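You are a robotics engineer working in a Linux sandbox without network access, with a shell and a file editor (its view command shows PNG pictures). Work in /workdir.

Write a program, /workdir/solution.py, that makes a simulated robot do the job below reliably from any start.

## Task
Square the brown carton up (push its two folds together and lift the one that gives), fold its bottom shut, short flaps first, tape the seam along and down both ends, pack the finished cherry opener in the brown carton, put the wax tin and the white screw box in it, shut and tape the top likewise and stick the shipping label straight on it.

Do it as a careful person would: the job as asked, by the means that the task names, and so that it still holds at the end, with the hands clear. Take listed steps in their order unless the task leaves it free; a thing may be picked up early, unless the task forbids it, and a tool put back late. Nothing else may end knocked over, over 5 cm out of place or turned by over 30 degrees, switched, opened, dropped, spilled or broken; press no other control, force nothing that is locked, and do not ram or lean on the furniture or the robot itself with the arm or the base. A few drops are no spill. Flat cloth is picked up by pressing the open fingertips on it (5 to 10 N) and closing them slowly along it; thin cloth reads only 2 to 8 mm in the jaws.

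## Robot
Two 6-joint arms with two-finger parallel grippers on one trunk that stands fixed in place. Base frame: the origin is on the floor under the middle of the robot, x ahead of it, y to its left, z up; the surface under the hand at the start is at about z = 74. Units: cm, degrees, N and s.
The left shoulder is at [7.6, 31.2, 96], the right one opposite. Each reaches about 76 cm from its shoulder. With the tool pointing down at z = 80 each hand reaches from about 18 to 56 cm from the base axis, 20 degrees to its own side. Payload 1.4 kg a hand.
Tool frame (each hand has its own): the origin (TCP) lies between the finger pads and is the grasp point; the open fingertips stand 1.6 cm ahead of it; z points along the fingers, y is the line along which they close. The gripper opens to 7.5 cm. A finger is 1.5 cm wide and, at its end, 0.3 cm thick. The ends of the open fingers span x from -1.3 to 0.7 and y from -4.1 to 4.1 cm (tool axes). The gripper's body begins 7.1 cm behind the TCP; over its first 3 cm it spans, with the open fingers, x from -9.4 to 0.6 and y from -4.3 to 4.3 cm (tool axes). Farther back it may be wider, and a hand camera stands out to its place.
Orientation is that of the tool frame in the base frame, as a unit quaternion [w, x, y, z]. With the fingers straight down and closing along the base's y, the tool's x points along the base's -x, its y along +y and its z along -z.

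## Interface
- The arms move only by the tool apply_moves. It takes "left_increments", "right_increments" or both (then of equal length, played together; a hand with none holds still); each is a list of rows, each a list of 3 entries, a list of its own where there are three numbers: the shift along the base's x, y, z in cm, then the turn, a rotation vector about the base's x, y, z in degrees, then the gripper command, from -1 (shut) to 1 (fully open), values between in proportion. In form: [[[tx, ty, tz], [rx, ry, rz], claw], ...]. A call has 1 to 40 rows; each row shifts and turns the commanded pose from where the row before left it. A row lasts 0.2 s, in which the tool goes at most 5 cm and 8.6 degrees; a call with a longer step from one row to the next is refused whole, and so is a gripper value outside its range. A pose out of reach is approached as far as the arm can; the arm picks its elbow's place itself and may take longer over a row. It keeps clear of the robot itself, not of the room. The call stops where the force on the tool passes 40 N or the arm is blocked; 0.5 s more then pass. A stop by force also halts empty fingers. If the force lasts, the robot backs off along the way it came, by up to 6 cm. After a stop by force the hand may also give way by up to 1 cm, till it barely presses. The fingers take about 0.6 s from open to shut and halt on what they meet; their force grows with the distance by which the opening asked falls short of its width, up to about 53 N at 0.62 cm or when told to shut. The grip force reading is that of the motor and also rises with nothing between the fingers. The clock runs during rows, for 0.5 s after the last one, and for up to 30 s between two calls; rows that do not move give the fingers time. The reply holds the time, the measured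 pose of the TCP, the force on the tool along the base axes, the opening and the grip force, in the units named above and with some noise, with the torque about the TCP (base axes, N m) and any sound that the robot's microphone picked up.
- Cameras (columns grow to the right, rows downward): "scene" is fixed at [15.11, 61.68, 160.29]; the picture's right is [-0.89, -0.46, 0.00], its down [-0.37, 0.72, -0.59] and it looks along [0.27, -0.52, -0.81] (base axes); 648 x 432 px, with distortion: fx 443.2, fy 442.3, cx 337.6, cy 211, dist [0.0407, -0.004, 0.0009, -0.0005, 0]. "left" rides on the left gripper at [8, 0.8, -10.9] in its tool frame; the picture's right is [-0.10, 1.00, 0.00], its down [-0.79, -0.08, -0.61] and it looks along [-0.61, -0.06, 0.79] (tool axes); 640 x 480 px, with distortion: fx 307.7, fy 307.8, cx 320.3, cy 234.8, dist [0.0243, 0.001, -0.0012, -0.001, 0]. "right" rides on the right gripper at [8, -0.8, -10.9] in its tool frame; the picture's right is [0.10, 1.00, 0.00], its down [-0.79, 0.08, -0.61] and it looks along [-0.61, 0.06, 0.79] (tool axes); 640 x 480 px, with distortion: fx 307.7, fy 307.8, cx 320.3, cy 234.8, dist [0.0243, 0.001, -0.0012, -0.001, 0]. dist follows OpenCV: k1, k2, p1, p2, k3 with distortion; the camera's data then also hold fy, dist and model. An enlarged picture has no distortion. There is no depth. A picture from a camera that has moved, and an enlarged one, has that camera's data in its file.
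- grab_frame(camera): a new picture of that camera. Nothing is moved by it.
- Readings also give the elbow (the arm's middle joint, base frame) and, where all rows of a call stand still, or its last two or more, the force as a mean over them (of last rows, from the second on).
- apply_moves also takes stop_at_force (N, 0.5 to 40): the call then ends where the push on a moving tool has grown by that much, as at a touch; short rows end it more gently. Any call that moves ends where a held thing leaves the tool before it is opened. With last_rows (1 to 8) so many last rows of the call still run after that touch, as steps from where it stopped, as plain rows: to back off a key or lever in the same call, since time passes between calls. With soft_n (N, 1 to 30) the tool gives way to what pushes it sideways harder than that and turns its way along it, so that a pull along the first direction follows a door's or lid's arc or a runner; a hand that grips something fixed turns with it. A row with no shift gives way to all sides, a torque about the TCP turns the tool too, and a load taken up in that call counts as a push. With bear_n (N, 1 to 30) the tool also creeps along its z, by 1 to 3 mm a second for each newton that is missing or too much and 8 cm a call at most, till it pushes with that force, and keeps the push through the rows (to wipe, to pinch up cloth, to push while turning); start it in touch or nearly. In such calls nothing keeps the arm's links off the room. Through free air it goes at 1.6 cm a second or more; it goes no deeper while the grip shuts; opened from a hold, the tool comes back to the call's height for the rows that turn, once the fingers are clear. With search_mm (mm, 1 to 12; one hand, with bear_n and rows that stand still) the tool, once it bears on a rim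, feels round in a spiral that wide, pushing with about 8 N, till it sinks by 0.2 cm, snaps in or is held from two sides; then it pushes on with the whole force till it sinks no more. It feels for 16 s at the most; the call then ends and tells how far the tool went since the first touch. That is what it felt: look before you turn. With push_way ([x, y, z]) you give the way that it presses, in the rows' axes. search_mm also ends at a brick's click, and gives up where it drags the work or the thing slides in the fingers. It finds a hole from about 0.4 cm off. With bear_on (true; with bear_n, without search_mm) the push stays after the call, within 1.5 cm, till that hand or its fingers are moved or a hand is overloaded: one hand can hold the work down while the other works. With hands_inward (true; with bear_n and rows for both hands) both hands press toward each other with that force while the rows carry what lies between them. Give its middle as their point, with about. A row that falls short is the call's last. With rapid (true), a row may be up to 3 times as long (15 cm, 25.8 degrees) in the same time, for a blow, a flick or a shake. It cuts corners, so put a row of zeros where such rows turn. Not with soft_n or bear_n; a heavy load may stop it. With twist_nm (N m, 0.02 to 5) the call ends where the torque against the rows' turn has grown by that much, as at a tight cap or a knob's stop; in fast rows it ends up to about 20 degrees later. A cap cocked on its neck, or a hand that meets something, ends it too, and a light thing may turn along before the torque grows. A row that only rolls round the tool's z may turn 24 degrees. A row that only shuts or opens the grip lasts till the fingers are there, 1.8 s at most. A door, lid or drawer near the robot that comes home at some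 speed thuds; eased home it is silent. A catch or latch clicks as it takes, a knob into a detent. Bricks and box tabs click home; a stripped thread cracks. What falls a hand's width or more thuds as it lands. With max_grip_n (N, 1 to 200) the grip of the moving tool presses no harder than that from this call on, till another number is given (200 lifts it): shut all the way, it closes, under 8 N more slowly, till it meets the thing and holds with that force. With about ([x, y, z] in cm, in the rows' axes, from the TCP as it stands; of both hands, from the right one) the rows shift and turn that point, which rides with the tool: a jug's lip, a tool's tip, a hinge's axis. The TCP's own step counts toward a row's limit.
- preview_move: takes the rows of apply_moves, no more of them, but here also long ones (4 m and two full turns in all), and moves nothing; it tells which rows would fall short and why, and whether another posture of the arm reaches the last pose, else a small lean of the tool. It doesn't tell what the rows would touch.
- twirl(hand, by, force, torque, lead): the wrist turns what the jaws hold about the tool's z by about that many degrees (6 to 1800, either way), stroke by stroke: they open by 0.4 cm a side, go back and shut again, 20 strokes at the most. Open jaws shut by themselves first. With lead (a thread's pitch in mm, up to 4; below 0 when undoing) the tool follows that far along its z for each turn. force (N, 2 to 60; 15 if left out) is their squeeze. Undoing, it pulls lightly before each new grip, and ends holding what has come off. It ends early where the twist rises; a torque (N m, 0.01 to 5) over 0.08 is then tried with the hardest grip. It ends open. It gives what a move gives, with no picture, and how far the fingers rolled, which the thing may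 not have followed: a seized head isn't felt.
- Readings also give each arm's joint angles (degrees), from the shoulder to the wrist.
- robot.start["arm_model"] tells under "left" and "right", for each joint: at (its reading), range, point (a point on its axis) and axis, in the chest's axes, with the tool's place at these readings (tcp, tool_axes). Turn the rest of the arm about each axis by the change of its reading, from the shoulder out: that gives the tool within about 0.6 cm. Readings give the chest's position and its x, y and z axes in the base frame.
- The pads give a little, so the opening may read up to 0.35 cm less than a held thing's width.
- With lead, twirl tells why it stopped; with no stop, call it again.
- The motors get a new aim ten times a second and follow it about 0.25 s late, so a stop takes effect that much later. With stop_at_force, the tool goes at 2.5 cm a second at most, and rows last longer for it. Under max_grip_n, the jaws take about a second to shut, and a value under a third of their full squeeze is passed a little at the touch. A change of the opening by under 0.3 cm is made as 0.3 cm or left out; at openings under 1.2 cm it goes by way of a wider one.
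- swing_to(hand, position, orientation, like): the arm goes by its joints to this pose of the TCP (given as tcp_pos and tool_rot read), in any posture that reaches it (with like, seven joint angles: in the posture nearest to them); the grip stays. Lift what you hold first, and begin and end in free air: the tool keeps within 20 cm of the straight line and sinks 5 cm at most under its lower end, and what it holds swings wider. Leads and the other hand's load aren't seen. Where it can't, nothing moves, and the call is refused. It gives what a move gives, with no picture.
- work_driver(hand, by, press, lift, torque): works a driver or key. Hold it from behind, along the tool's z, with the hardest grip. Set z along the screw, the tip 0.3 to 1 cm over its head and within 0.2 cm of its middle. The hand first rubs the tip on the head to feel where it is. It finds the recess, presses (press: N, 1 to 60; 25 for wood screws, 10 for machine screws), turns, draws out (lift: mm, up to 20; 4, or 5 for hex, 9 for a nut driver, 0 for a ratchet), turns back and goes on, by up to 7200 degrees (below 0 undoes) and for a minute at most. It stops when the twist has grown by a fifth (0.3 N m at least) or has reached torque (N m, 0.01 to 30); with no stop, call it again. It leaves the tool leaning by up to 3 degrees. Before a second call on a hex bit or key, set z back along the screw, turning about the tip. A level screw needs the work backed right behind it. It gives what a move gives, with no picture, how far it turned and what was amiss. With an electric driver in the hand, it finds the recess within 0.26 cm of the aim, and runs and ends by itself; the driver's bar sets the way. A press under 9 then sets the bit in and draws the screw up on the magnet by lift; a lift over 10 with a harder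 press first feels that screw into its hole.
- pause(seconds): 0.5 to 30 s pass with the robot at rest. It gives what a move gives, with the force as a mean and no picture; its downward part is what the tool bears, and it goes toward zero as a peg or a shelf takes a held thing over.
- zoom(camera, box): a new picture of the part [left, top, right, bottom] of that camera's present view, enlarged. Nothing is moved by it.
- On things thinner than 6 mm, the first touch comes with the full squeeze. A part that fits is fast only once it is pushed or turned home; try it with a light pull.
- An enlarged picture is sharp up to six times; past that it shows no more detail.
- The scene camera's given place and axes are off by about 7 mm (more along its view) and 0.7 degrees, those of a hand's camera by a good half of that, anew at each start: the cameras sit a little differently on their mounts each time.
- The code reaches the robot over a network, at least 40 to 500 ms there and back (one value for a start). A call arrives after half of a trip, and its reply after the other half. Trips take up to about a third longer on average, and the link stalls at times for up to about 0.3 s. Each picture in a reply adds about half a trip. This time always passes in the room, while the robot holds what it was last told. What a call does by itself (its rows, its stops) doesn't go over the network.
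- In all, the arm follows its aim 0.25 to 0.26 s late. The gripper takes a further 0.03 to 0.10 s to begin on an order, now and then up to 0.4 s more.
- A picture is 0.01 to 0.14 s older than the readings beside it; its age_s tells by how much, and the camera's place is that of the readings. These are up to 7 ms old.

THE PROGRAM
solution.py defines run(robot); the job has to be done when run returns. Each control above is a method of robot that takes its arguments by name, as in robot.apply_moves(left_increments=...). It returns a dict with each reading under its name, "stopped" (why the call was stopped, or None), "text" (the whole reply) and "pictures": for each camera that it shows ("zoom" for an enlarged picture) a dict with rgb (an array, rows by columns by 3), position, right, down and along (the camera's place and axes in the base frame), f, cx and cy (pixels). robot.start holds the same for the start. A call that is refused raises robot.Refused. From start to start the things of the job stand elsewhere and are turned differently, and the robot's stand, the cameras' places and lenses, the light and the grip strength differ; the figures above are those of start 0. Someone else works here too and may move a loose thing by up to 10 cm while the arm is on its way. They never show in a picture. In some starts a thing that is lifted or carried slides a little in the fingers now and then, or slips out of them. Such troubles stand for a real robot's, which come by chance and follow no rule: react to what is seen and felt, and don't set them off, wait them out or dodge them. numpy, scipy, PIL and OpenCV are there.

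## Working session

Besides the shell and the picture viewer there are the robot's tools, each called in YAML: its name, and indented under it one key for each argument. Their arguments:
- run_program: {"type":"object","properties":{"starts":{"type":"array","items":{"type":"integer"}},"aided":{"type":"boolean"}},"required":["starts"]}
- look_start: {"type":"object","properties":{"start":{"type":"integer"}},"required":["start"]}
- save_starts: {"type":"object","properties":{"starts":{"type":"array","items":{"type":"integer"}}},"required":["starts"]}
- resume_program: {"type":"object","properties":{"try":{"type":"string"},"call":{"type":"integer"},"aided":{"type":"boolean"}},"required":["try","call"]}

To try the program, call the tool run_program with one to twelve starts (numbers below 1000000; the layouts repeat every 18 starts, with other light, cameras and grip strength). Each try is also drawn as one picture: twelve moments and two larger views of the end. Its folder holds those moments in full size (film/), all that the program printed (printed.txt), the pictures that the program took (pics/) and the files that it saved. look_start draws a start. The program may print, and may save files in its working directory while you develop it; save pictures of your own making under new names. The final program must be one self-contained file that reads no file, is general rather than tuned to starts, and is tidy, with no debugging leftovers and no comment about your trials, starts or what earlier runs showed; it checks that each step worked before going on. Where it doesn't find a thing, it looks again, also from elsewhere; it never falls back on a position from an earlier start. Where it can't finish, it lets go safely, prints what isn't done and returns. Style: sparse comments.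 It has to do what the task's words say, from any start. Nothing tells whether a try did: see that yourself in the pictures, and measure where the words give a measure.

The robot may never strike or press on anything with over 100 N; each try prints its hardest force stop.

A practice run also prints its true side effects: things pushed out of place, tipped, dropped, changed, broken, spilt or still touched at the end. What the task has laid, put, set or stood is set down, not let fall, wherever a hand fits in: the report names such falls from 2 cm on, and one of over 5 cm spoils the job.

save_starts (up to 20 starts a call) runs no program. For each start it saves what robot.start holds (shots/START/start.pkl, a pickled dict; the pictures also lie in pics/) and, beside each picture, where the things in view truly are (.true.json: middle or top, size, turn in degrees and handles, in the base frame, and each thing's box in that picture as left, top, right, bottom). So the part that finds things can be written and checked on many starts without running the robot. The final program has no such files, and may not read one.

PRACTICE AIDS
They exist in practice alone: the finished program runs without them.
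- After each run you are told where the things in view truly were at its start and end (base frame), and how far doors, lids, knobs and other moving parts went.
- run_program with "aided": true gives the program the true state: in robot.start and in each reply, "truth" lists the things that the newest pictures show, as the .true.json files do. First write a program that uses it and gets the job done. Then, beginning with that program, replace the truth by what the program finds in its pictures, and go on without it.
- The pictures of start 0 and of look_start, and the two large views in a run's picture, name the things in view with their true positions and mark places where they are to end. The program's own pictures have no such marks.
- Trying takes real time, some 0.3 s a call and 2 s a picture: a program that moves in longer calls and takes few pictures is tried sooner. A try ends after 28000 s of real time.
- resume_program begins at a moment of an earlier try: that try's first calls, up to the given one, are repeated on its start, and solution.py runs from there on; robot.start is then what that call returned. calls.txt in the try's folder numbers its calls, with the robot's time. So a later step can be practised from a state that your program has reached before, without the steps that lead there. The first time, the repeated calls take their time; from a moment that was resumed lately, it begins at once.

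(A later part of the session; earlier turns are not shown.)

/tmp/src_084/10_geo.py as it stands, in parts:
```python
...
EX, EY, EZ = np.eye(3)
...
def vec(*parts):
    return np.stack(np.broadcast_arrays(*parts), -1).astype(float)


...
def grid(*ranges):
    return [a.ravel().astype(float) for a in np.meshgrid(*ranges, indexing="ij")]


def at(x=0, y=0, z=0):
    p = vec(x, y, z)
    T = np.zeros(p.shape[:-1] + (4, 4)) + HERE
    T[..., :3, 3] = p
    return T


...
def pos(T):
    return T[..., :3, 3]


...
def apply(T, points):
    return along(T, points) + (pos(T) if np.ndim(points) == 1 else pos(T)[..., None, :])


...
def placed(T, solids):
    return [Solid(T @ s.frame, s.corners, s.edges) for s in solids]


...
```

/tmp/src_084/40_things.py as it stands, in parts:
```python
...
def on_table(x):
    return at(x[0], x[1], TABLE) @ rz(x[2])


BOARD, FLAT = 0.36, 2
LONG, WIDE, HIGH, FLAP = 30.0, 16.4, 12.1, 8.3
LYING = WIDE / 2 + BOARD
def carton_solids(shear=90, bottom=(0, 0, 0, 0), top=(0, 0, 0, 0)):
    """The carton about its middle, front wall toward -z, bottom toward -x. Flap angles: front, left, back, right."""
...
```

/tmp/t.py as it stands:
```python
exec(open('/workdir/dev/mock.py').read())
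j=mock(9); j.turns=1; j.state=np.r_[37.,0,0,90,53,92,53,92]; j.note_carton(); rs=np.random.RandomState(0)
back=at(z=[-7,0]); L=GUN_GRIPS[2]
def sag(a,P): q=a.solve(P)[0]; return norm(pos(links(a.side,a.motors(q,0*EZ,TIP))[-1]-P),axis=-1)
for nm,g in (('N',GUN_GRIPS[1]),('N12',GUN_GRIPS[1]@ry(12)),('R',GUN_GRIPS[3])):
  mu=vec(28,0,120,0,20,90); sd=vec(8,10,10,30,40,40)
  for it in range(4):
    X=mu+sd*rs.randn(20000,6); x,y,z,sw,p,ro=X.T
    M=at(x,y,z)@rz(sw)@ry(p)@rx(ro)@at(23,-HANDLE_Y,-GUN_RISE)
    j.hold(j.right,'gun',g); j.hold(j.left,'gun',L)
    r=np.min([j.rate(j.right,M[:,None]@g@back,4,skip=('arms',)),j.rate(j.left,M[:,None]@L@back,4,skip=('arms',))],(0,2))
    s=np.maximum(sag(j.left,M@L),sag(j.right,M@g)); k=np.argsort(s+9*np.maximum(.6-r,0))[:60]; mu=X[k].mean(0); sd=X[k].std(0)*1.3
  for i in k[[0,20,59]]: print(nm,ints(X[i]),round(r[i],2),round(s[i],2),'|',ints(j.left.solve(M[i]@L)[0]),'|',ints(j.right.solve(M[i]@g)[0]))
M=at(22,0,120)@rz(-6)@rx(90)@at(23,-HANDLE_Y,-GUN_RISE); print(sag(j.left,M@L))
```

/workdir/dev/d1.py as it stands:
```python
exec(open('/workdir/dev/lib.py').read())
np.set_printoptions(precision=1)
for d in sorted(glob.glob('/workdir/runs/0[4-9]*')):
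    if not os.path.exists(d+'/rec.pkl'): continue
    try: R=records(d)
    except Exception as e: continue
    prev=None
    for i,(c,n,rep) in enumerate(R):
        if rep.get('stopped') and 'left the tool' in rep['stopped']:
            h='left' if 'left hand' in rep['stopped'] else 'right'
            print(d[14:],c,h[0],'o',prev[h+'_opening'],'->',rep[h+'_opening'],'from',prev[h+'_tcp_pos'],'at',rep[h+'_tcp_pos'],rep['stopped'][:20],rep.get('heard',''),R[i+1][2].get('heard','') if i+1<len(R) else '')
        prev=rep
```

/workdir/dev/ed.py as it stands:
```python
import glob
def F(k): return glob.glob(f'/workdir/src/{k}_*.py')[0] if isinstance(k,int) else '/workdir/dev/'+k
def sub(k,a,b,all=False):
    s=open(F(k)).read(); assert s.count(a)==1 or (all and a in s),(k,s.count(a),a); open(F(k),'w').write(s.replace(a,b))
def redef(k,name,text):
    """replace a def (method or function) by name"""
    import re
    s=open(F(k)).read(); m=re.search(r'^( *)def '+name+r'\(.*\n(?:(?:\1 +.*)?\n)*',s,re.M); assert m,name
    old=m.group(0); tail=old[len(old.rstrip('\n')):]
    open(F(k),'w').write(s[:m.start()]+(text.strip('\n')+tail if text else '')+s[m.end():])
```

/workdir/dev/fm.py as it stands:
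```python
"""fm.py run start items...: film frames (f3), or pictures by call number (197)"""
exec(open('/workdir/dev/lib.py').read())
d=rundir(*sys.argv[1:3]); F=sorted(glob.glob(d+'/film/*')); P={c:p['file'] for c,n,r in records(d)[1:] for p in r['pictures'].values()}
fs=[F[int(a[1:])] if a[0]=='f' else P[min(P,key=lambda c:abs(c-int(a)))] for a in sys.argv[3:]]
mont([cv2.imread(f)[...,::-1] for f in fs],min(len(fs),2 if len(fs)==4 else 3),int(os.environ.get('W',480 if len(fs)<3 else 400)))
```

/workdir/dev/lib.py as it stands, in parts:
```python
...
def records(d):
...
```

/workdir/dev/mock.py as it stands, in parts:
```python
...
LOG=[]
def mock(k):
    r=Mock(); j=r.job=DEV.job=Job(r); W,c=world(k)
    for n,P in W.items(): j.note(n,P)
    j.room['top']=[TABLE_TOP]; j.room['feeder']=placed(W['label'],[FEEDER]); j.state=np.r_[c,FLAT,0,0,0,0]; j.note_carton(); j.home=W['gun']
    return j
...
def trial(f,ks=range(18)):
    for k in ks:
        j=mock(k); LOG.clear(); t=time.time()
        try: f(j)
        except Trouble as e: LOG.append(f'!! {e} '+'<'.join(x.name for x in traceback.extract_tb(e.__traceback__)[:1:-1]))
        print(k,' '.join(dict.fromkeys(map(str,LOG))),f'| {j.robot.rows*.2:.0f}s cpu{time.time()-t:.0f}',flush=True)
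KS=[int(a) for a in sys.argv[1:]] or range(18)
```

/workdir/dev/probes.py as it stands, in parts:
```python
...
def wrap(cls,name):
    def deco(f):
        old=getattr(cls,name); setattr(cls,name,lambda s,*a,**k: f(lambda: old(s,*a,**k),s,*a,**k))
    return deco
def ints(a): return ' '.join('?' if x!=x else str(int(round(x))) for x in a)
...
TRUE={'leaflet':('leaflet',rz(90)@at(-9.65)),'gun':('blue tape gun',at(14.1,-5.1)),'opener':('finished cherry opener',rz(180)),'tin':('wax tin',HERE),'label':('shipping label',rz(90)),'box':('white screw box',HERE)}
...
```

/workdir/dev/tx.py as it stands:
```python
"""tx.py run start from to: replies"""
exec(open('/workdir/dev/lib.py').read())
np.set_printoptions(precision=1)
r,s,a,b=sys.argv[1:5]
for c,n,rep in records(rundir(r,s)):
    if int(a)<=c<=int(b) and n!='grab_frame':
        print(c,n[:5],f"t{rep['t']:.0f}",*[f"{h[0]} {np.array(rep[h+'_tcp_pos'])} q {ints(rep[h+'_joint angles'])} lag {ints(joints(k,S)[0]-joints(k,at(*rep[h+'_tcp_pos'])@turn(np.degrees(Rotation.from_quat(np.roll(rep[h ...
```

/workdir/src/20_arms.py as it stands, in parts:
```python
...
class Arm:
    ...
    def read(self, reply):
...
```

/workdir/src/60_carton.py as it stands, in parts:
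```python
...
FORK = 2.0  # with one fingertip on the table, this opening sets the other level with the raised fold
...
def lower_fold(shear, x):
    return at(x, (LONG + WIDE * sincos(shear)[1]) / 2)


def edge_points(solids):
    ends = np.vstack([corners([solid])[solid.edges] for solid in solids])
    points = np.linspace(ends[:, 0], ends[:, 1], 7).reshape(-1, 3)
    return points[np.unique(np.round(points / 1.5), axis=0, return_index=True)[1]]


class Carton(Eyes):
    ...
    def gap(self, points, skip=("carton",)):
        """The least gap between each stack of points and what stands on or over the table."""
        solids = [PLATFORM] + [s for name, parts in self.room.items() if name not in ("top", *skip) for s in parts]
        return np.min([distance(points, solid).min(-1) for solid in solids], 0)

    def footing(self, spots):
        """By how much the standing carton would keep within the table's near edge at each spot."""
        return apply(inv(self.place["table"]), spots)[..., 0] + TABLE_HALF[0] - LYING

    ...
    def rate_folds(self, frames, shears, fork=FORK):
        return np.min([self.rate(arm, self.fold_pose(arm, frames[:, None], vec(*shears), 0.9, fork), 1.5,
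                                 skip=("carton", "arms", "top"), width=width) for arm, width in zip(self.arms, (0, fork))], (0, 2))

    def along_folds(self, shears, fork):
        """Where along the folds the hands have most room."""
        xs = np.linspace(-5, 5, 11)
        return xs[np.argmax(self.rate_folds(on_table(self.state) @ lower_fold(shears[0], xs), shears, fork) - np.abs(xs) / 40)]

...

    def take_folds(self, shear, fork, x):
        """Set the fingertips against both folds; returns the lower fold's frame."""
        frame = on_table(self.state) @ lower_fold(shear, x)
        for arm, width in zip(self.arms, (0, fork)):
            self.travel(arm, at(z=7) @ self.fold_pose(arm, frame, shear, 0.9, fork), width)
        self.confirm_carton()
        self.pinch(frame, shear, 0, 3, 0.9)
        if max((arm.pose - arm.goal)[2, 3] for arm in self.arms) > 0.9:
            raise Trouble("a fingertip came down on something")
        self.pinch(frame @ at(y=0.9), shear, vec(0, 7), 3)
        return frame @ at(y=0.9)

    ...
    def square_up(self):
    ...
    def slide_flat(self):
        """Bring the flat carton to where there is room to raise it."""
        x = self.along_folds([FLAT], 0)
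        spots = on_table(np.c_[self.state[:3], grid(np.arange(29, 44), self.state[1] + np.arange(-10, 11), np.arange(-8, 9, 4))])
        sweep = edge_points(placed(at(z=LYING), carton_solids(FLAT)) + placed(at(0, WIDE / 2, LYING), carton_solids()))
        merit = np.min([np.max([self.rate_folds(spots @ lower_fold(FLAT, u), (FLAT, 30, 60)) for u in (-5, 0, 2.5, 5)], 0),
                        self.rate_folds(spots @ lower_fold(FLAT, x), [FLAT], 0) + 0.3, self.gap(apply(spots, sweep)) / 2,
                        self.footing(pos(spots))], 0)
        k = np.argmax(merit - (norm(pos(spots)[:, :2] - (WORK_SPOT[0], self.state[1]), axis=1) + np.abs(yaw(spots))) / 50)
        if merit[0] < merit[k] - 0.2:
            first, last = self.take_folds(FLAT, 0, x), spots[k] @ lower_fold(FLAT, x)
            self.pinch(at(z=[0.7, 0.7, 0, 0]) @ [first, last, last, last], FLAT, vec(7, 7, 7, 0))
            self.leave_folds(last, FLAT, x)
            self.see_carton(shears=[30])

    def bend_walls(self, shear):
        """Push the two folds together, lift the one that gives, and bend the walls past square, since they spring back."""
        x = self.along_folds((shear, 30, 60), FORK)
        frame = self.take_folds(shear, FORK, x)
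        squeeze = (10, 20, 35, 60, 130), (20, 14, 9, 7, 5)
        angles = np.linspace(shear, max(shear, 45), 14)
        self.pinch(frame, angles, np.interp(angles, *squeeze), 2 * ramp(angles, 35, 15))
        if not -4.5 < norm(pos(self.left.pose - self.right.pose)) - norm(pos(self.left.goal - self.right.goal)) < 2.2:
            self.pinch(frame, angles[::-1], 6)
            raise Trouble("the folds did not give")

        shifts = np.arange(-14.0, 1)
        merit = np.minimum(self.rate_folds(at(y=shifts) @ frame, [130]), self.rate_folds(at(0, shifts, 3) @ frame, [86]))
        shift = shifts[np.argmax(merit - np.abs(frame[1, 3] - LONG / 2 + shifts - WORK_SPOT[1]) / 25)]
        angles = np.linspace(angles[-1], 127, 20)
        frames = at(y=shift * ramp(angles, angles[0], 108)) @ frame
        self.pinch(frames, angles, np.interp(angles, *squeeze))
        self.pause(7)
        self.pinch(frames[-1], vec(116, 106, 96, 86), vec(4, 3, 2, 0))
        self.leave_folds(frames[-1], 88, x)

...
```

```bash
cd /workdir && sed -i "s/^        prev=rep/        prev=rep if 'left_opening' in rep else prev/" dev/d1.py && dev/py dev/d1.py; grep -l "slipped" runs/*/printed.txt; tail -5 runs/090_start71/calls.txt | cut -c1-300; cat dev/mv.py
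```

```text
062_start14 141 r o 1.31 -> 1.26 from [40.68, -3.28, 102.38] at [40.5, -3.62, 102.12] stopped in row 4 (ri  
083_start0 385 l o 4.85 -> 2.14 from [68.26, 18.65, 77.37] at [61.88, 10.23, 91.51] stopped in row 5 (le  
083_start1 415 l o 6.48 -> 5.55 from [43.29, 34.15, 80.24] at [43.46, 34.13, 76.54] stopped in row 8 (le  
084_start5 252 r o 2.18 -> 0.0 from [19.8, 7.27, 124.25] at [39.93, -35.29, 81.34] stopped in row 19 (r  
090_start71 410 l o 4.06 -> 3.07 from [69.8, 25.49, 74.69] at [69.83, 25.52, 78.44] stopped in row 6 (le  
660 1454.5 s grab_frame
661 1455.6 s apply_moves
662 1459.4 s apply_moves
663 1460.5 s apply_moves
664 1461.5 s apply_moves
"""mv.py run start...: when loose things moved"""
exec(open('/workdir/dev/lib.py').read())
for d in sorted(glob.glob(f'/workdir/runs/{int(sys.argv[1]):03d}_*')):
    last={}
    for c,n,r in records(d):
        if not r.get('pictures'): continue
        for t in r.get('truth') or []:
            if t['name'] in [v[0] for v in TRUE.values()]:
                p=vec(*t['centre'],t['yaw']/5); o=last.get(t['name'])
                if o and norm(p-o[0])>.5: print(d[-7:],t['name'],o[1],'->',c,(p-o[0])*(1,1,1,5))
                last[t['name']]=p,c
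```

```bash
cd /workdir && cat > dev/mv.py <<'E'
"""mv.py runs...: when loose things moved on the table"""
exec(open('/workdir/dev/lib.py').read())
np.set_printoptions(precision=1)
for run in sys.argv[1:]:
  for d in sorted(glob.glob(f'/workdir/runs/{int(run):03d}_*')):
    last={}
    for c,n,r in records(d):
        if not r.get('pictures'): continue
        for t in r.get('truth') or []:
            if t['name'] in [v[0] for v in TRUE.values()]:
                p=vec(*t['centre'],t['yaw']/5); o=last.get(t['name'])
                if o and norm(p-o[0])>1 and abs(p-o[0])[2]<.5 and p[2]<84: print(d[-11:],t['name'],o[1],'->',c,(p-o[0])*(1,1,1,5))
                last[t['name']]=p,c
E
dev/py dev/mv.py 83 84 85 86 87 88 89 90; tail -22 runs/084_start5/printed.txt | cut -c1-200
```

```text
/083_start0 wax tin 407 -> 422 [-23.2  15.4   0.1  42. ]
/083_start0 white screw box 426 -> 428 [ 0.4 -9.1  0.   3. ]
/083_start0 white screw box 430 -> 442 [-14.7   2.2   0.   -1. ]
/083_start0 finished cherry opener 470 -> 474 [-0.1  2.6  0.   0. ]
/083_start0 white screw box 470 -> 474 [-0.1  2.6  0.   0. ]
/083_start0 wax tin 469 -> 476 [-0.1  2.6  0.   0. ]
/083_start0 finished cherry opener 532 -> 536 [4.4 2.4 0.  4. ]
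/083_start0 white screw box 532 -> 536 [4.5 2.4 0.  5. ]
/083_start1 finished cherry opener 319 -> 333 [ 2.7  0.2  0.  26. ]
/083_start1 wax tin 374 -> 385 [-8.9 -6.2  0.   0. ]
/084_start2 white screw box 476 -> 488 [-14.3   0.1   0.   20. ]
/084_start2 finished cherry opener 568 -> 572 [4.7 4.2 0.  1. ]
/084_start2 white screw box 564 -> 572 [4.7 4.1 0.  0. ]
/084_start3 finished cherry opener 473 -> 477 [2.  0.8 0.  0. ]
/084_start3 wax tin 473 -> 477 [ 2.1  0.9  0.  -1. ]
/084_start3 white screw box 473 -> 477 [ 2.   0.8  0.  -1. ]
/084_start4 wax tin 394 -> 409 [-25.2 -32.8  -0.4 311. ]
/084_start4 white screw box 431 -> 445 [-2.7 -6.   0.   0. ]
/084_start4 finished cherry opener 540 -> 544 [4. 2. 0. 4.]
/084_start4 wax tin 540 -> 544 [4.6 2.1 0.  5. ]
/084_start4 white screw box 540 -> 544 [4.1 2.  0.  4. ]
/084_start5 wax tin 373 -> 387 [-29.1 -38.5   0.3 -91. ]
/084_start5 white screw box 392 -> 403 [-14.4  -0.1   0.  -22. ]
/084_start5 finished cherry opener 491 -> 496 [-2.2 -0.5  0.  -4. ]
/084_start5 wax tin 491 -> 496 [-2.8 -0.5  0.  -4. ]
/084_start5 white screw box 491 -> 496 [-2.8 -0.5  0.  -5. ]
/084_start5 finished cherry opener 496 -> 498 [-1.5  0.6  0.   2. ]
/084_start5 wax tin 496 -> 498 [-1.2  0.6  0.   2. ]
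/084_start5 white screw box 496 -> 498 [-1.2  0.5  0.   2. ]
/084_start5 finished cherry opener 509 -> 512 [2.9 0.3 0.  1. ]
/084_start5 wax tin 509 -> 512 [3.  0.4 0.  1. ]
/084_start5 white screw box 509 -> 512 [3.  0.4 0.  2. ]
/084_start5 finished cherry opener 518 -> 524 [-2.2 -0.4  0.  -5. ]
/084_start5 wax tin 518 -> 524 [-2.8 -0.5  0.  -5. ]
/084_start5 white screw box 518 -> 524 [-2.8 -0.5  0.  -5. ]
/084_start5 finished cherry opener 524 -> 526 [-1.9 -0.4  0.  -5. ]
/084_start5 wax tin 524 -> 526 [-2.7 -0.3  0.  -5. ]
/084_start5 white screw box 524 -> 526 [-2.6 -0.3  0.  -5. ]
/084_start6 white screw box 374 -> 388 [-31.9 -34.5  -0.4 -59. ]
/084_start6 finished cherry opener 443 -> 446 [4.5 4.4 0.  0. ]
/084_start6 wax tin 439 -> 467 [4.5 4.4 0.  0. ]
/084_start7 finished cherry opener 418 -> 420 [-9.6  2.7  0.  -1. ]
/084_start7 wax tin 483 -> 496 [-22.  -35.7   0.  -89. ]
/084_start7 finished cherry opener 507 -> 511 [-3.7  1.8  0.   0. ]
/084_start7 wax tin 503 -> 511 [-3.8  1.8  0.   0. ]
/084_start7 white screw box 517 -> 529 [-2.7 -8.6  0.  -2. ]
/084_start7 finished cherry opener 558 -> 562 [ 3.1 -1.6  0.   0. ]
/084_start7 wax tin 558 -> 562 [ 3.1 -1.6  0.   0. ]
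/084_start7 white screw box 558 -> 562 [ 3.  -1.6  0.   0. ]
/084_start7 finished cherry opener 616 -> 620 [5.  3.8 0.  0. ]
/084_start7 wax tin 616 -> 620 [5.  3.8 0.  1. ]
/084_start7 white screw box 616 -> 620 [5.  3.8 0.  1. ]
089_start10 blue tape gun 44 -> 53 [ 0.4  1.1  0.  -3. ]
089_start11 wax tin 384 -> 401 [-29.6 -34.8   0.  -91. ]
089_start11 finished cherry opener 507 -> 515 [4.7 3.8 0.  0. ]
089_start11 white screw box 511 -> 515 [4.7 3.8 0.  1. ]
089_start12 finished cherry opener 514 -> 518 [4.6 3.6 0.  1. ]
089_start12 wax tin 514 -> 518 [4.6 3.7 0.  0. ]
089_start12 white screw box 514 -> 518 [4.6 3.6 0.  0. ]
089_start13 white screw box 412 -> 425 [-2.7 11.7  0.   3. ]
089_start13 finished cherry opener 527 -> 531 [4.8 2.3 0.  5. ]
089_start13 wax tin 519 -> 531 [5.  2.3 0.  5. ]
089_start13 white screw box 523 -> 531 [5.  2.4 0.  5. ]
/089_start8 finished cherry opener 331 -> 344 [6.1 0.  0.  0. ]
/089_start8 finished cherry opener 504 -> 507 [1.3 5.6 0.  4. ]
/089_start8 wax tin 504 -> 507 [1.8 5.6 0.  4. ]
/089_start8 white screw box 474 -> 507 [1.4 5.6 0.  4. ]
090_start10 blue tape gun 44 -> 55 [  0.6  -4.1   0.  -16. ]
090_start37 finished cherry opener 346 -> 360 [ 3.   0.2  0.  25. ]
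090_start37 wax tin 405 -> 417 [-8.9 -6.   0.   0. ]
090_start37 finished cherry opener 544 -> 548 [1.2 5.6 0.  0. ]
090_start37 wax tin 512 -> 548 [1.2 5.7 0.  0. ]
090_start37 white screw box 537 -> 548 [1.1 5.6 0.  0. ]
090_start50 finished cherry opener 505 -> 509 [4.5 3.8 0.  0. ]
090_start50 wax tin 505 -> 509 [ 4.5  3.7  0.  -1. ]
090_start50 white screw box 505 -> 509 [4.5 3.7 0.  0. ]
090_start51 wax tin 400 -> 417 [-31.  -35.3  -0.1 -90. ]
090_start51 white screw box 422 -> 433 [-14.6  -2.6   0.   21. ]
090_start51 finished cherry opener 536 -> 540 [3.  3.6 0.  1. ]
090_start51 wax tin 528 -> 540 [3.1 3.6 0.  0. ]
090_start51 white screw box 532 -> 540 [3.  3.6 0.  1. ]
090_start52 wax tin 384 -> 396 [-14.9  -0.4   0.  -24. ]
090_start52 finished cherry opener 501 -> 503 [ -2.9  -1.3   0.  -10. ]
090_start52 wax tin 501 -> 503 [ -3.1  -1.3   0.  -10. ]
090_start52 white screw box 501 -> 503 [ -3.2  -1.3   0.  -10. ]
090_start52 finished cherry opener 512 -> 515 [ 2.7  1.2  0.  10. ]
090_start52 wax tin 512 -> 515 [ 2.8  1.3  0.  10. ]
090_start52 white screw box 512 -> 515 [3.  1.3 0.  9. ]
090_start52 finished cherry opener 521 -> 536 [-1.2 -0.4  0.  -3. ]
090_start52 wax tin 521 -> 536 [-1.2 -0.4  0.  -3. ]
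090_start52 white screw box 521 -> 536 [-1.3 -0.4  0.  -3. ]
090_start52 finished cherry opener 574 -> 578 [5.8 4.6 0.  3. ]
090_start52 wax tin 574 -> 578 [5.8 4.5 0.  4. ]
090_start52 white screw box 574 -> 578 [5.9 4.5 0.  4. ]
090_start71 white screw box 405 -> 415 [ 0.1 -0.2  0.  13. ]
090_start71 finished cherry opener 494 -> 497 [4.3 3.9 0.  1. ]
090_start71 wax tin 490 -> 497 [4.3 3.8 0.  0. ]
#407 picked box l t30 y0 w3.95 -1 -1 2 [-0.2 0. -1. ]
#411 see k-1 [38.1 0.2 -1.6] 89 0 0 2 0 d [0.4 0.2 -0.6] m1.01/1 | e [0.4 0.3 -1.1] 89 0 0 1 0 tilt 90
#423 !! the box is not in the carton pack
#428 packed [0. -8.5 2.6] 0 [0.2 -8.7 5.8] yaw 91 tilt 0 age 0
== 10 fold the top's short flaps #429 t906 cpu38
#433 see k-1 [38. 0.2 -0.8] 89 -1 0 2 -2 d [-0.2 0. 0.8] m0.95/1 | e [0.3 0.3 -0.3] 89 0 0 1 0 tilt 90
#445 see k-1 [37.6 0.1 -0.9] 89 -1 93 2 77 d [-0.4 -0.1 -0.1] m0.94/1 | e [-0.1 0.1 -0.4] 89 0 97 1 76 tilt 90
#445 !! a short flap stands up fold_short_flaps
#452 see k-1 [37.5 0. -1. ] 89 -1 90 2 76 d [-0. -0. -0.] m0.98/1 | e [-0.2 0.1 -0.4] 89 0 97 1 76 tilt 90
#464 see k-1 [37.8 -0. -0.7] 89 -1 98 2 77 d [0.2 -0. 0.3] m0.93/1 | e [0.1 0.1 -0.1] 89 0 100 1 76 tilt 90
#464 !! a short flap stands up fold_short_flaps
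#471 see k-1 [37.7 0. -0.8] 89 -1 98 2 76 d [-0. 0.1 -0.1] m0.92/1 | e [0. 0.1 -0.3] 89 0 100 1 76 tilt 90
#483 see k-1 [37.8 0. -1. ] 89 -2 98 2 78 d [0.1 -0. -0.2] m0.90/1 | e [0.2 0.1 -0.5] 89 0 100 1 76 tilt 90
== 11 fold the top's long flaps #483 t1015 cpu42
#487 see k-1 [37.7 0. -0.9] 89 -3 98 3 78 d [-0.2 -0. 0.1] m0.93/1 | e [-0. 0.1 -0.4] 89 0 100 1 76 tilt 90
#498 see k-1 [34.5 -0.1 -3.4] 89 11 98 2 78 d [-3.2 -0.2 -2.5] m0.90/1 | e [0.5 -0.2 -0.6] 88 8 100 0 76 tilt 90
#498 !! a long flap stands up fold_long_flaps
#505 see k-1 [34.1 0.1 -3.2] 88 8 98 1 78 d [-0.5 0.2 0.2] m0.93/1 | e [0.1 -0. -0.4] 88 8 100 0 76 tilt 90
#514 see k-1 [36.8 0.4 -2.1] 88 7 98 1 78 d [-0.2 0.4 -2.1] m0.93/1 | e [0. -0. -0.4] 88 8 100 0 76 tilt 90
#530 see k-1 [32.8 -0.2 -11. ] 88 3 98 1 78 d [-4. -0.6 -8.9] m0.78/13 | e [-0.1 0.2 0.5] 88 8 100 0 76 tilt 90
#530 !! a long flap stands up fold_long_flaps
                                                                                                                                                                                                        
```

```bash
cd /workdir && head -16 runs/090_start10/printed.txt | cut -c1-200; head -12 runs/089_start10/printed.txt | cut -c1-200; dev/py dev/tx.py 90 10 41 53 | cut -c1-260; dev/py dev/fm.py 90 10 44 45 55 57
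```

```text
== 0 look round #0 t0 cpu0
found [33.9 -15.8 -3.5] lea 0.2,0.0,-1 gun -0.0,0.1,-0 ope 0.4,0.4,-2 tin -0.2,-0.3,0 lab -0.1,0.0,-1 box 0.5,0.0,2
== 1 square the carton up #36 t75 cpu6
#40 see k0 [34.1 -15.5 -3.5] 2 0 0 0 0 d [0.1 0.3 0. ] m0.98/1 | e [0.1 0.3 -0.3] 2 0 0 0 ? tilt 0
#48 !! the folds did not give bend_walls<square_up
#57 see k0 [35.3 -20.3 -1.5] 2 0 0 0 0 d [1.2 -4.8 1.9] m1.00/1 | e [-0.2 0.1 -0.6] 2 0 0 0 0 tilt 0
#69 see k0 [36.1 -11.2 -5.3] 1 0 0 0 0 d [0.1 0.1 -1.3] m1.00/1 | e [0. 0.2 -0.3] 2 0 0 0 0 tilt 0
#84 see k0 [37.1 -14.4 -6.8] 89 0 0 0 0 d [0.1 -1. -1.5] m0.94/1 | e [0.1 0.3 -0.1] 89 0 0 0 0 tilt 0
== 2 turn its bottom up #84 t198 cpu12
#88 see k0 [37.1 -14.4 -7. ] 89 0 -1 -1 0 d [0. 0. -0.3] m0.95/1 | e [0.1 0.4 -0.3] 89 0 0 0 0 tilt 0
#99 see k0 [35. -0.6 0.1] 89 0 -1 -1 0 d [0. 0.4 0.1] m0.91/1 | e [0.1 0.4 -0.6] 89 0 0 0 0 tilt 0
#109 see k1 [35. -0.9 0.1] 90 0 0 0 0 d [0. 0.1 0.1] m0.87/1 | e [0.4 0.3 -0.6] 90 0 0 0 0 tilt 90
== 3 fold the bottom's short flaps #109 t276 cpu18
#113 see k1 [35. -0.9 -0. ] 90 1 -1 0 0 d [0. 0. -0.1] m0.86/1 | e [0.4 0.3 -0.8] 90 0 0 0 0 tilt 90
#123 see k1 [37.4 -2.8 -0.1] 90 1 -1 0 0 d [0.4 0.2 -0.1] m0.91/1 | e [0.5 0.3 -0.9] 90 0 0 0 0 tilt 90
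#135 see k1 [37.6 -2.7 0.4] 90 2 96 0 97 d [0.2 0. 0.5] m0.94/1 | e [0.7 0.2 -0.4] 89 0 97 0 97 tilt 90
== 0 look round #0 t0 cpu0
found [34. -15.7 -3.8] lea 0.2,0.0,-1 gun 0.1,0.3,0 ope 0.2,0.6,-1 tin -0.3,-0.4,0 lab -0.2,-0.1,-1 box 0.8,0.1,3
== 1 square the carton up #36 t74 cpu4
#40 see k0 [34.2 -15.7 -4.1] 2 0 0 0 0 d [0.2 0. -0.2] m0.98/1 | e [0.2 0. -0.5] 2 0 0 0 ? tilt 0
#55 see k0 [34.1 -15. -6.6] 91 0 0 0 0 d [-0.7 -1.1 -2.6] m0.84/1 | e [0.2 0.2 -0.8] 91 0 0 0 0 tilt 0
== 2 turn its bottom up #55 t135 cpu7
#59 see k0 [33.9 -15. -6.6] 92 0 -1 0 0 d [-0.2 0.1 0. ] m0.86/1 | e [0. 0.2 -0.7] 91 0 0 0 0 tilt 0
#68 see k0 [35.8 -1.1 0. ] 91 0 0 -1 0 d [0.3 -0.1 0. ] m0.96/1 | e [0.2 0.1 -0.4] 91 0 2 0 0 tilt 0
#78 see k1 [35.9 -0.9 0. ] 89 0 0 -1 0 d [0.4 0.1 0. ] m0.88/1 | e [0.6 0.4 0.1] 90 0 1 0 0 tilt 90
== 3 fold the bottom's short flaps #78 t206 cpu12
#82 see k1 [35.8 -0.9 -0.1] 89 0 -3 -1 -2 d [-0. -0. -0.1] m0.88/1 | e [0.6 0.4 0. ] 90 0 1 0 0 tilt 90
#94 see k1 [36. -0.9 -0.4] 90 0 94 -1 96 d [0.2 -0. -0.3] m0.86/1 | e [0.7 0.4 -0.3] 90 0 96 0 97 tilt 90
41 apply t91 l [31.8  7.6 83.5] q 28 20 0 120 25 69 24 lag 0 0 0 0 0 0 F 3 -2 -1 o0.0 g40 | r [ 24.5 -23.7  96.6] q 3 -14 0 121 67 74 9 lag 0 0 0 0 0 0 F 1 -1 0 o7.5 g0 |  
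42 apply t93 l [31.8  7.6 83.5] q 28 20 0 120 25 69 25 lag 0 0 0 0 0 0 F 1 -1 0 o0.0 g40 | r [ 27.  -41.6  83.1] q -34 20 0 119 52 73 -35 lag 0 1 0 0 0 0 F 0 2 0 o1.95 g0 |  
45 apply t98 l [31.8  8.1 76.1] q 28 31 0 124 10 70 24 lag 0 1 0 0 0 0 F 0 0 0 o0.0 g40 | r [ 27.5 -42.1  76.3] q -35 31 0 122 36 74 -35 lag 0 2 0 -2 0 0 F -1 0 6 o1.95 g0 |  
46 apply t100 l [32.2  6.8 76.6] q 28 31 0 124 8 68 25 lag -1 0 -1 -3 -4 -1 F -1 5 -1 o0.0 g40 | r [ 28.1 -40.3  76.2] q -32 30 0 124 34 72 -31 lag 1 2 2 4 5 1 F -1 -6 7 o1.92 g0 |  
47 apply t108 l [32.5  4.6 78.9] q 28 30 0 125 3 58 25 lag 0 0 0 0 0 0 F 3 -1 -1 o0.0 g40 | r [ 26.6 -32.3  87.3] q -27 16 0 121 61 57 -28 lag 0 0 0 0 0 0 F 0 -1 -1 o1.95 g0 |  
48 apply t115 l [32.6  4.7 78.1] q 29 30 0 123 6 63 26 lag 0 0 0 0 0 0 F -1 1 0 o0.0 g40 | r [ 26.2 -36.7  76.9] q -31 31 0 126 39 67 -30 lag 0 1 0 0 0 0 F 0 1 2 o1.95 g0 |  
49 apply t116 l [32.6  4.7 78.1] q 29 30 0 123 6 63 26 lag 0 0 0 0 0 0 F 0 0 -1 o2.01 g0 | r [ 26.2 -36.2  77.3] q -31 30 0 126 40 65 -30 lag 0 0 0 -1 -1 0 F 0 0 2 o3.96 g0 |  
50 apply t118 l [33.2  4.8 81.7] q 28 26 0 119 15 63 25 lag 0 -1 0 0 0 0 F -2 0 0 o2.01 g0 | r [ 26.2 -36.2  77.3] q -31 30 0 126 40 65 -30 lag 0 0 0 -1 -1 0 F -1 0 2 o3.96 g0 |  
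51 swing t119 l [33.1  4.8 81.6] q 29 26 0 120 15 63 25 lag 0 0 0 0 0 0 F 0 1 0 o2.01 g0 | r [ 26.2 -36.2  77.3] q -31 30 0 126 40 65 -30 lag 0 0 0 -1 -1 0 F 1 1 2 o3.96 g0 |  
52 apply t121 l [33.1  4.8 81.6] q 29 26 0 120 15 63 25 lag 0 0 0 0 0 0 F 0 0 0 o2.01 g0 | r [ 29.3 -37.1  79.7] q -29 30 0 117 48 65 -28 lag 0 0 0 0 0 0 F -1 0 0 o3.96 g0 |  
53 swing t122 l [33.1  4.8 81.6] q 29 26 0 120 15 63 25 lag 0 0 0 0 0 0 F -1 -1 0 o2.01 g0 | r [ 29.3 -37.2  79.7] q -29 30 0 117 47 65 -28 lag 0 0 0 0 0 0 F 0 0 1 o3.96 g0 |  
```

View /workdir/dev/m.png

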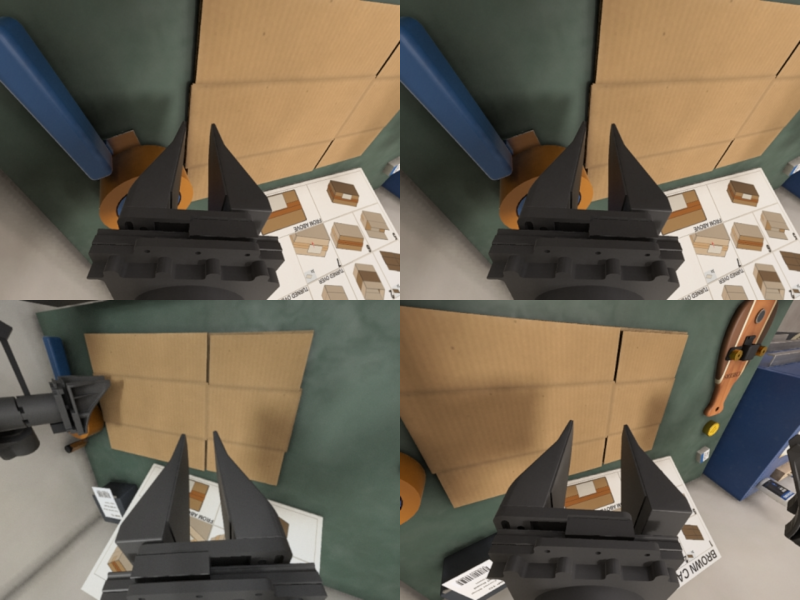

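```bash
cd /workdir && for d in runs/089_* runs/090_*; do echo $d $(stat -c %y $d/step00.pkl | cut -c12-19) $(stat -c %y $d/printed.txt | cut -c12-19) $(stat -c %y $d/film.png | cut -c12-19); done; cat dev/t.py dev/both; nproc
```

```text
runs/089_start10 12:18:41 12:35:09 00:00:00
runs/089_start11 12:17:50 13:10:13 00:00:00
runs/089_start12 12:18:48 13:11:53 00:00:00
runs/089_start13 12:17:48 13:14:40 00:00:00
runs/089_start8 12:17:48 13:06:49 00:00:00
runs/089_start9 12:17:46 12:26:23 00:00:00
runs/090_start10 13:24:52 13:39:55 00:00:00
runs/090_start37 13:23:47 14:14:49 00:00:00
runs/090_start50 13:23:48 14:13:17 00:00:00
runs/090_start51 13:23:48 14:16:10 00:00:00
runs/090_start52 13:23:48 14:27:51 00:00:00
runs/090_start71 13:24:48 14:11:42 00:00:00
exec(open('/workdir/dev/mock.py').read())
def inside_(s,n):
    if not getattr(s,'dropped',None)==n: return False
    P=inv(on_table(s.state))@s.place[n]; s.packed[n]=at(z=FLOOR)@rz(90*np.sign(yaw(s.place[n]))) if n=='opener' else at(*pos(P)[:2],FLOOR+1.9); s.note_carton(); return True
Job.see_inside=inside_
@wrap(Job,'lower_in')
def _(go,s,a,n): go(); s.dropped=n
@wrap(Job,'see_tape')
def _(go,s):
    go()
    for a in s.arms: s.bare[a.name][:]=s.state[4]<75
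def f(j):
    for a in j.arms: a.base=at(-.7); a.idle=True
    for k,(n,step) in enumerate(j.steps()):
        if k: step(); LOG.append(f'[{k}:{ints(j.state[:2])}]' if k in(1,2,4,5,6,7,12) else '')
WARN=.2;trial(f,KS)
#!/bin/bash
cd /workdir; dev/py $1 0 1 2 3 4 5 6 7 8 > /tmp/o1 2>&1 & dev/py $1 9 10 11 12 13 14 15 16 17 > /tmp/o2 2>&1; wait; cat /tmp/o1 /tmp/o2
2
```

```bash
cd /workdir && cat > dev/t2.py <<'E'
exec(open('/workdir/dev/mock.py').read())
@wrap(Job,'take_folds')
def _(go,s,shear,fork,x):
    P=edge_points(s.room['carton']); push=next((d for d in np.arange(0,15,.5) if s.gap(P-d*EY)<0),15); pl=next((d for d in np.arange(0,15,.5) if s.gap(P+d*EY)<0),15)
    LOG.append(f'[{"bend" if fork else "slide"} at {ints(s.state[:3])} x{x:.0f} r{s.rate_folds((on_table(s.state)@lower_fold(shear,x))[None],(2,30,60) if fork else [2],fork)[0]:.1f} free {push} {pl}]'); return go()
def f(j):
    for a in j.arms: a.base=at(-.7); a.idle=True
    j.square_up(); LOG.append(ints(j.state[:3]))
WARN=.2;trial(f,KS)
E
dev/both dev/t2.py
```

```text
0 [slide at 45 -10 2 x3 r0.1 free 8.0 3.0] [bend at 37 -13 0 x-4 r1.0 free 5.0 6.5] 37 -12 0 | 60s cpu3
1 [slide at 30 -3 7 x3 r1.0 free 4.5 5.5] [bend at 31 1 0 x5 r0.7 free 8.0 1.5] 31 -1 0 | 59s cpu4
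2 [slide at 45 -5 -7 x-5 r1.0 free 2.0 5.0] [bend at 35 -5 0 x-5 r0.9 free 2.5 6.0] 35 -6 0 | 61s cpu3
3 [slide at 33 -16 12 x3 r0.5 free 1.5 9.0] [bend at 34 -10 0 x5 r0.8 free 8.0 3.0] 34 -10 0 | 68s cpu3
4 [slide at 34 -11 0 x0 r0.7 free 6.5 4.5] [bend at 42 -9 0 x0 r1.0 free 6.0 2.5] 42 -9 0 | 59s cpu3
5 [slide at 47 4 -3 x0 r1.0 free 6.0 7.0] [bend at 37 4 0 x-3 r1.0 free 6.5 7.5] 37 -1 0 | 63s cpu3
6 [slide at 42 -6 9 x3 r0.3 free 1.5 13.0] [bend at 35 0 0 x-5 r1.0 free 7.5 7.5] 35 -1 0 | 60s cpu3
7 [slide at 34 -6 0 x0 r1.0 free 6.5 7.5] [bend at 32 -2 0 x0 r1.0 free 10.5 3.5] 32 -5 0 | 62s cpu4
8 [slide at 32 -6 4 x5 r0.0 free 1.5 9.5] [bend at 33 -2 4 x5 r0.8 free 5.5 5.5] 32 -3 4 | 59s cpu4
9 [slide at 40 4 0 x0 r0.7 free 6.5 4.5] [bend at 35 3 0 x-5 r0.4 free 6.0 5.5] 35 0 0 | 62s cpu4
10 [bend at 35 -16 -6 x-5 r0.2 free 0.5 7.0] 36 -16 -6 | 43s cpu3
11 [slide at 40 -5 13 x-2 r1.0 free 9.0 2.0] [bend at 37 -7 0 x-4 r1.0 free 6.0 6.5] 37 -7 0 | 59s cpu4
12 [slide at 34 -1 0 x0 r0.7 free 6.5 4.5] [bend at 42 1 0 x0 r1.0 free 6.0 2.5] 42 0 0 | 59s cpu3
13 [slide at 40 -11 0 x0 r0.7 free 6.5 4.5] [bend at 35 -15 -4 x-4 r0.8 free 2.5 8.5] 36 -14 -4 | 61s cpu4
14 [slide at 35 -8 -6 x0 r1.0 free 4.5 8.5] [bend at 35 -7 0 x-5 r0.7 free 6.5 7.0] 35 -7 0 | 58s cpu4
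15 [slide at 42 2 1 x-3 r1.0 free 4.5 9.5] [bend at 37 2 0 x-4 r1.0 free 5.0 9.5] 37 0 0 | 58s cpu4
16 [slide at 44 -4 14 x0 r1.0 free 3.5 11.0] [bend at 35 -1 0 x-5 r1.0 free 7.0 8.0] 35 -1 0 | 61s cpu4
17 [slide at 40 -6 0 x0 r0.7 free 6.5 4.5] [bend at 43 -5 0 x5 r0.7 free 7.5 3.5] 43 -3 0 | 59s cpu4
```

```bash
cd /workdir && cp -r src /tmp/src_090 && python3 - <<'E'
exec(open('/workdir/dev/ed.py').read())
redef(60,'along_folds','''
    def along_folds(self, spots, shears, fork=FORK):
        """How well the hands can work the folds at each spot, and where along them; near their ends a finger may slip off."""
        xs = vec(-5, -4, -2.5, 0, 2.5, 4, 5)
        merits = np.array([self.rate_folds(spots @ lower_fold(shears[0], x), shears, fork) - 0.3 * (x / 5) ** 4 for x in xs])
        return merits.max(0), xs[merits.argmax(0)]
''')
sub(60,'''        x = self.along_folds([FLAT], 0)
        spots = on_table(np.c_[self.state[:3], grid(np.arange(29, 44), self.state[1] + np.arange(-10, 11), np.arange(-8, 9, 4))])
        sweep = edge_points(placed(at(z=LYING), carton_solids(FLAT)) + placed(at(0, WIDE / 2, LYING), carton_solids()))
        merit = np.min([np.max([self.rate_folds(spots @ lower_fold(FLAT, u), (FLAT, 30, 60)) for u in (-5, 0, 2.5, 5)], 0),
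                        self.rate_folds(spots @ lower_fold(FLAT, x), [FLAT], 0) + 0.3, self.gap(apply(spots, sweep)) / 2,
                        self.footing(pos(spots))], 0)
''','''        spots = on_table(np.c_[self.state[:3], grid(np.arange(29, 44), self.state[1] + np.arange(-10, 11), np.arange(-8, 9, 4))])
        x = self.along_folds(spots[:1], [FLAT], 0)[1][0]
        sweep = edge_points(sum((placed(at(0, y, LYING), carton_solids(shear)) for y, shear in ((0, FLAT), (-4, FLAT), (WIDE / 2, 90))), []))
        merit = np.min([self.along_folds(spots, (FLAT, 30, 60))[0], self.rate_folds(spots @ lower_fold(FLAT, x), [FLAT], 0) + 0.3,
                        self.gap(apply(spots, sweep)) / 2, self.footing(pos(spots))], 0)
''')
sub(60,"x = self.along_folds((shear, 30, 60), FORK)","x = self.along_folds(on_table(self.state)[None], (shear, 30, 60))[1][0]")
E
dev/both dev/t2.py
```

```text
0 [slide at 45 -10 2 x2 r0.1 free 8.0 3.0] [bend at 35 -12 0 x-2 r1.0 free 6.0 5.5] 35 -12 0 | 62s cpu5
1 [slide at 30 -3 7 x4 r1.0 free 4.5 5.5] [bend at 31 1 0 x5 r0.7 free 8.0 1.5] 31 -1 0 | 59s cpu5
2 [slide at 45 -5 -7 x-4 r0.9 free 2.0 5.0] [bend at 36 -3 4 x-4 r0.6 free 5.5 4.5] 35 -5 4 | 59s cpu4
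3 [slide at 33 -16 12 x2 r0.5 free 1.5 9.0] [bend at 35 -10 0 x4 r0.8 free 7.5 3.5] 35 -10 0 | 68s cpu5
4 [slide at 34 -11 0 x0 r0.7 free 6.5 4.5] [bend at 42 -9 0 x0 r1.0 free 6.0 2.5] 42 -9 0 | 59s cpu5
5 [slide at 47 4 -3 x0 r1.0 free 6.0 7.0] [bend at 36 4 0 x-2 r1.0 free 6.5 7.5] 36 -1 0 | 63s cpu5
6 [slide at 42 -6 9 x4 r0.2 free 1.5 13.0] [bend at 33 0 0 x-2 r1.0 free 7.5 7.5] 33 -1 0 | 61s cpu5
7 [slide at 34 -6 0 x0 r1.0 free 6.5 7.5] [bend at 32 -2 0 x0 r1.0 free 10.5 3.5] 32 -5 0 | 62s cpu5
8 [slide at 32 -6 4 x5 r0.0 free 1.5 9.5] [bend at 32 1 0 x5 r0.9 free 8.5 2.5] 32 0 0 | 59s cpu5
9 [slide at 40 4 0 x0 r0.7 free 6.5 4.5] [bend at 33 3 0 x-2 r0.4 free 6.0 5.5] 33 0 0 | 62s cpu5
10 [slide at 35 -16 -6 x-2 r0.1 free 0.5 7.0] [bend at 37 -11 4 x5 r0.5 free 6.5 3.0] 36 -10 4 | 62s cpu5
11 [slide at 40 -5 13 x-2 r1.0 free 9.0 2.0] [bend at 35 -6 0 x-2 r1.0 free 6.5 5.5] 35 -7 0 | 60s cpu5
12 [slide at 34 -1 0 x0 r0.7 free 6.5 4.5] [bend at 42 1 0 x0 r1.0 free 6.0 2.5] 42 0 0 | 59s cpu5
13 [slide at 40 -11 0 x0 r0.7 free 6.5 4.5] [bend at 33 -12 0 x-2 r0.4 free 6.0 5.5] 33 -13 0 | 59s cpu5
14 [slide at 35 -8 -6 x0 r1.0 free 4.5 8.5] [bend at 32 -7 0 x-2 r0.7 free 6.5 7.0] 32 -6 0 | 60s cpu5
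15 [slide at 42 2 1 x-2 r1.0 free 4.5 9.5] [bend at 37 4 0 x-2 r1.0 free 7.0 7.5] 37 0 0 | 61s cpu5
16 [slide at 44 -4 14 x0 r1.0 free 3.5 11.0] [bend at 41 2 0 x2 r1.0 free 10.0 5.0] 41 0 0 | 60s cpu5
17 [slide at 40 -6 0 x0 r0.7 free 6.5 4.5] [bend at 33 -7 0 x-2 r0.4 free 6.0 5.5] 33 -9 0 | 58s cpu5
```

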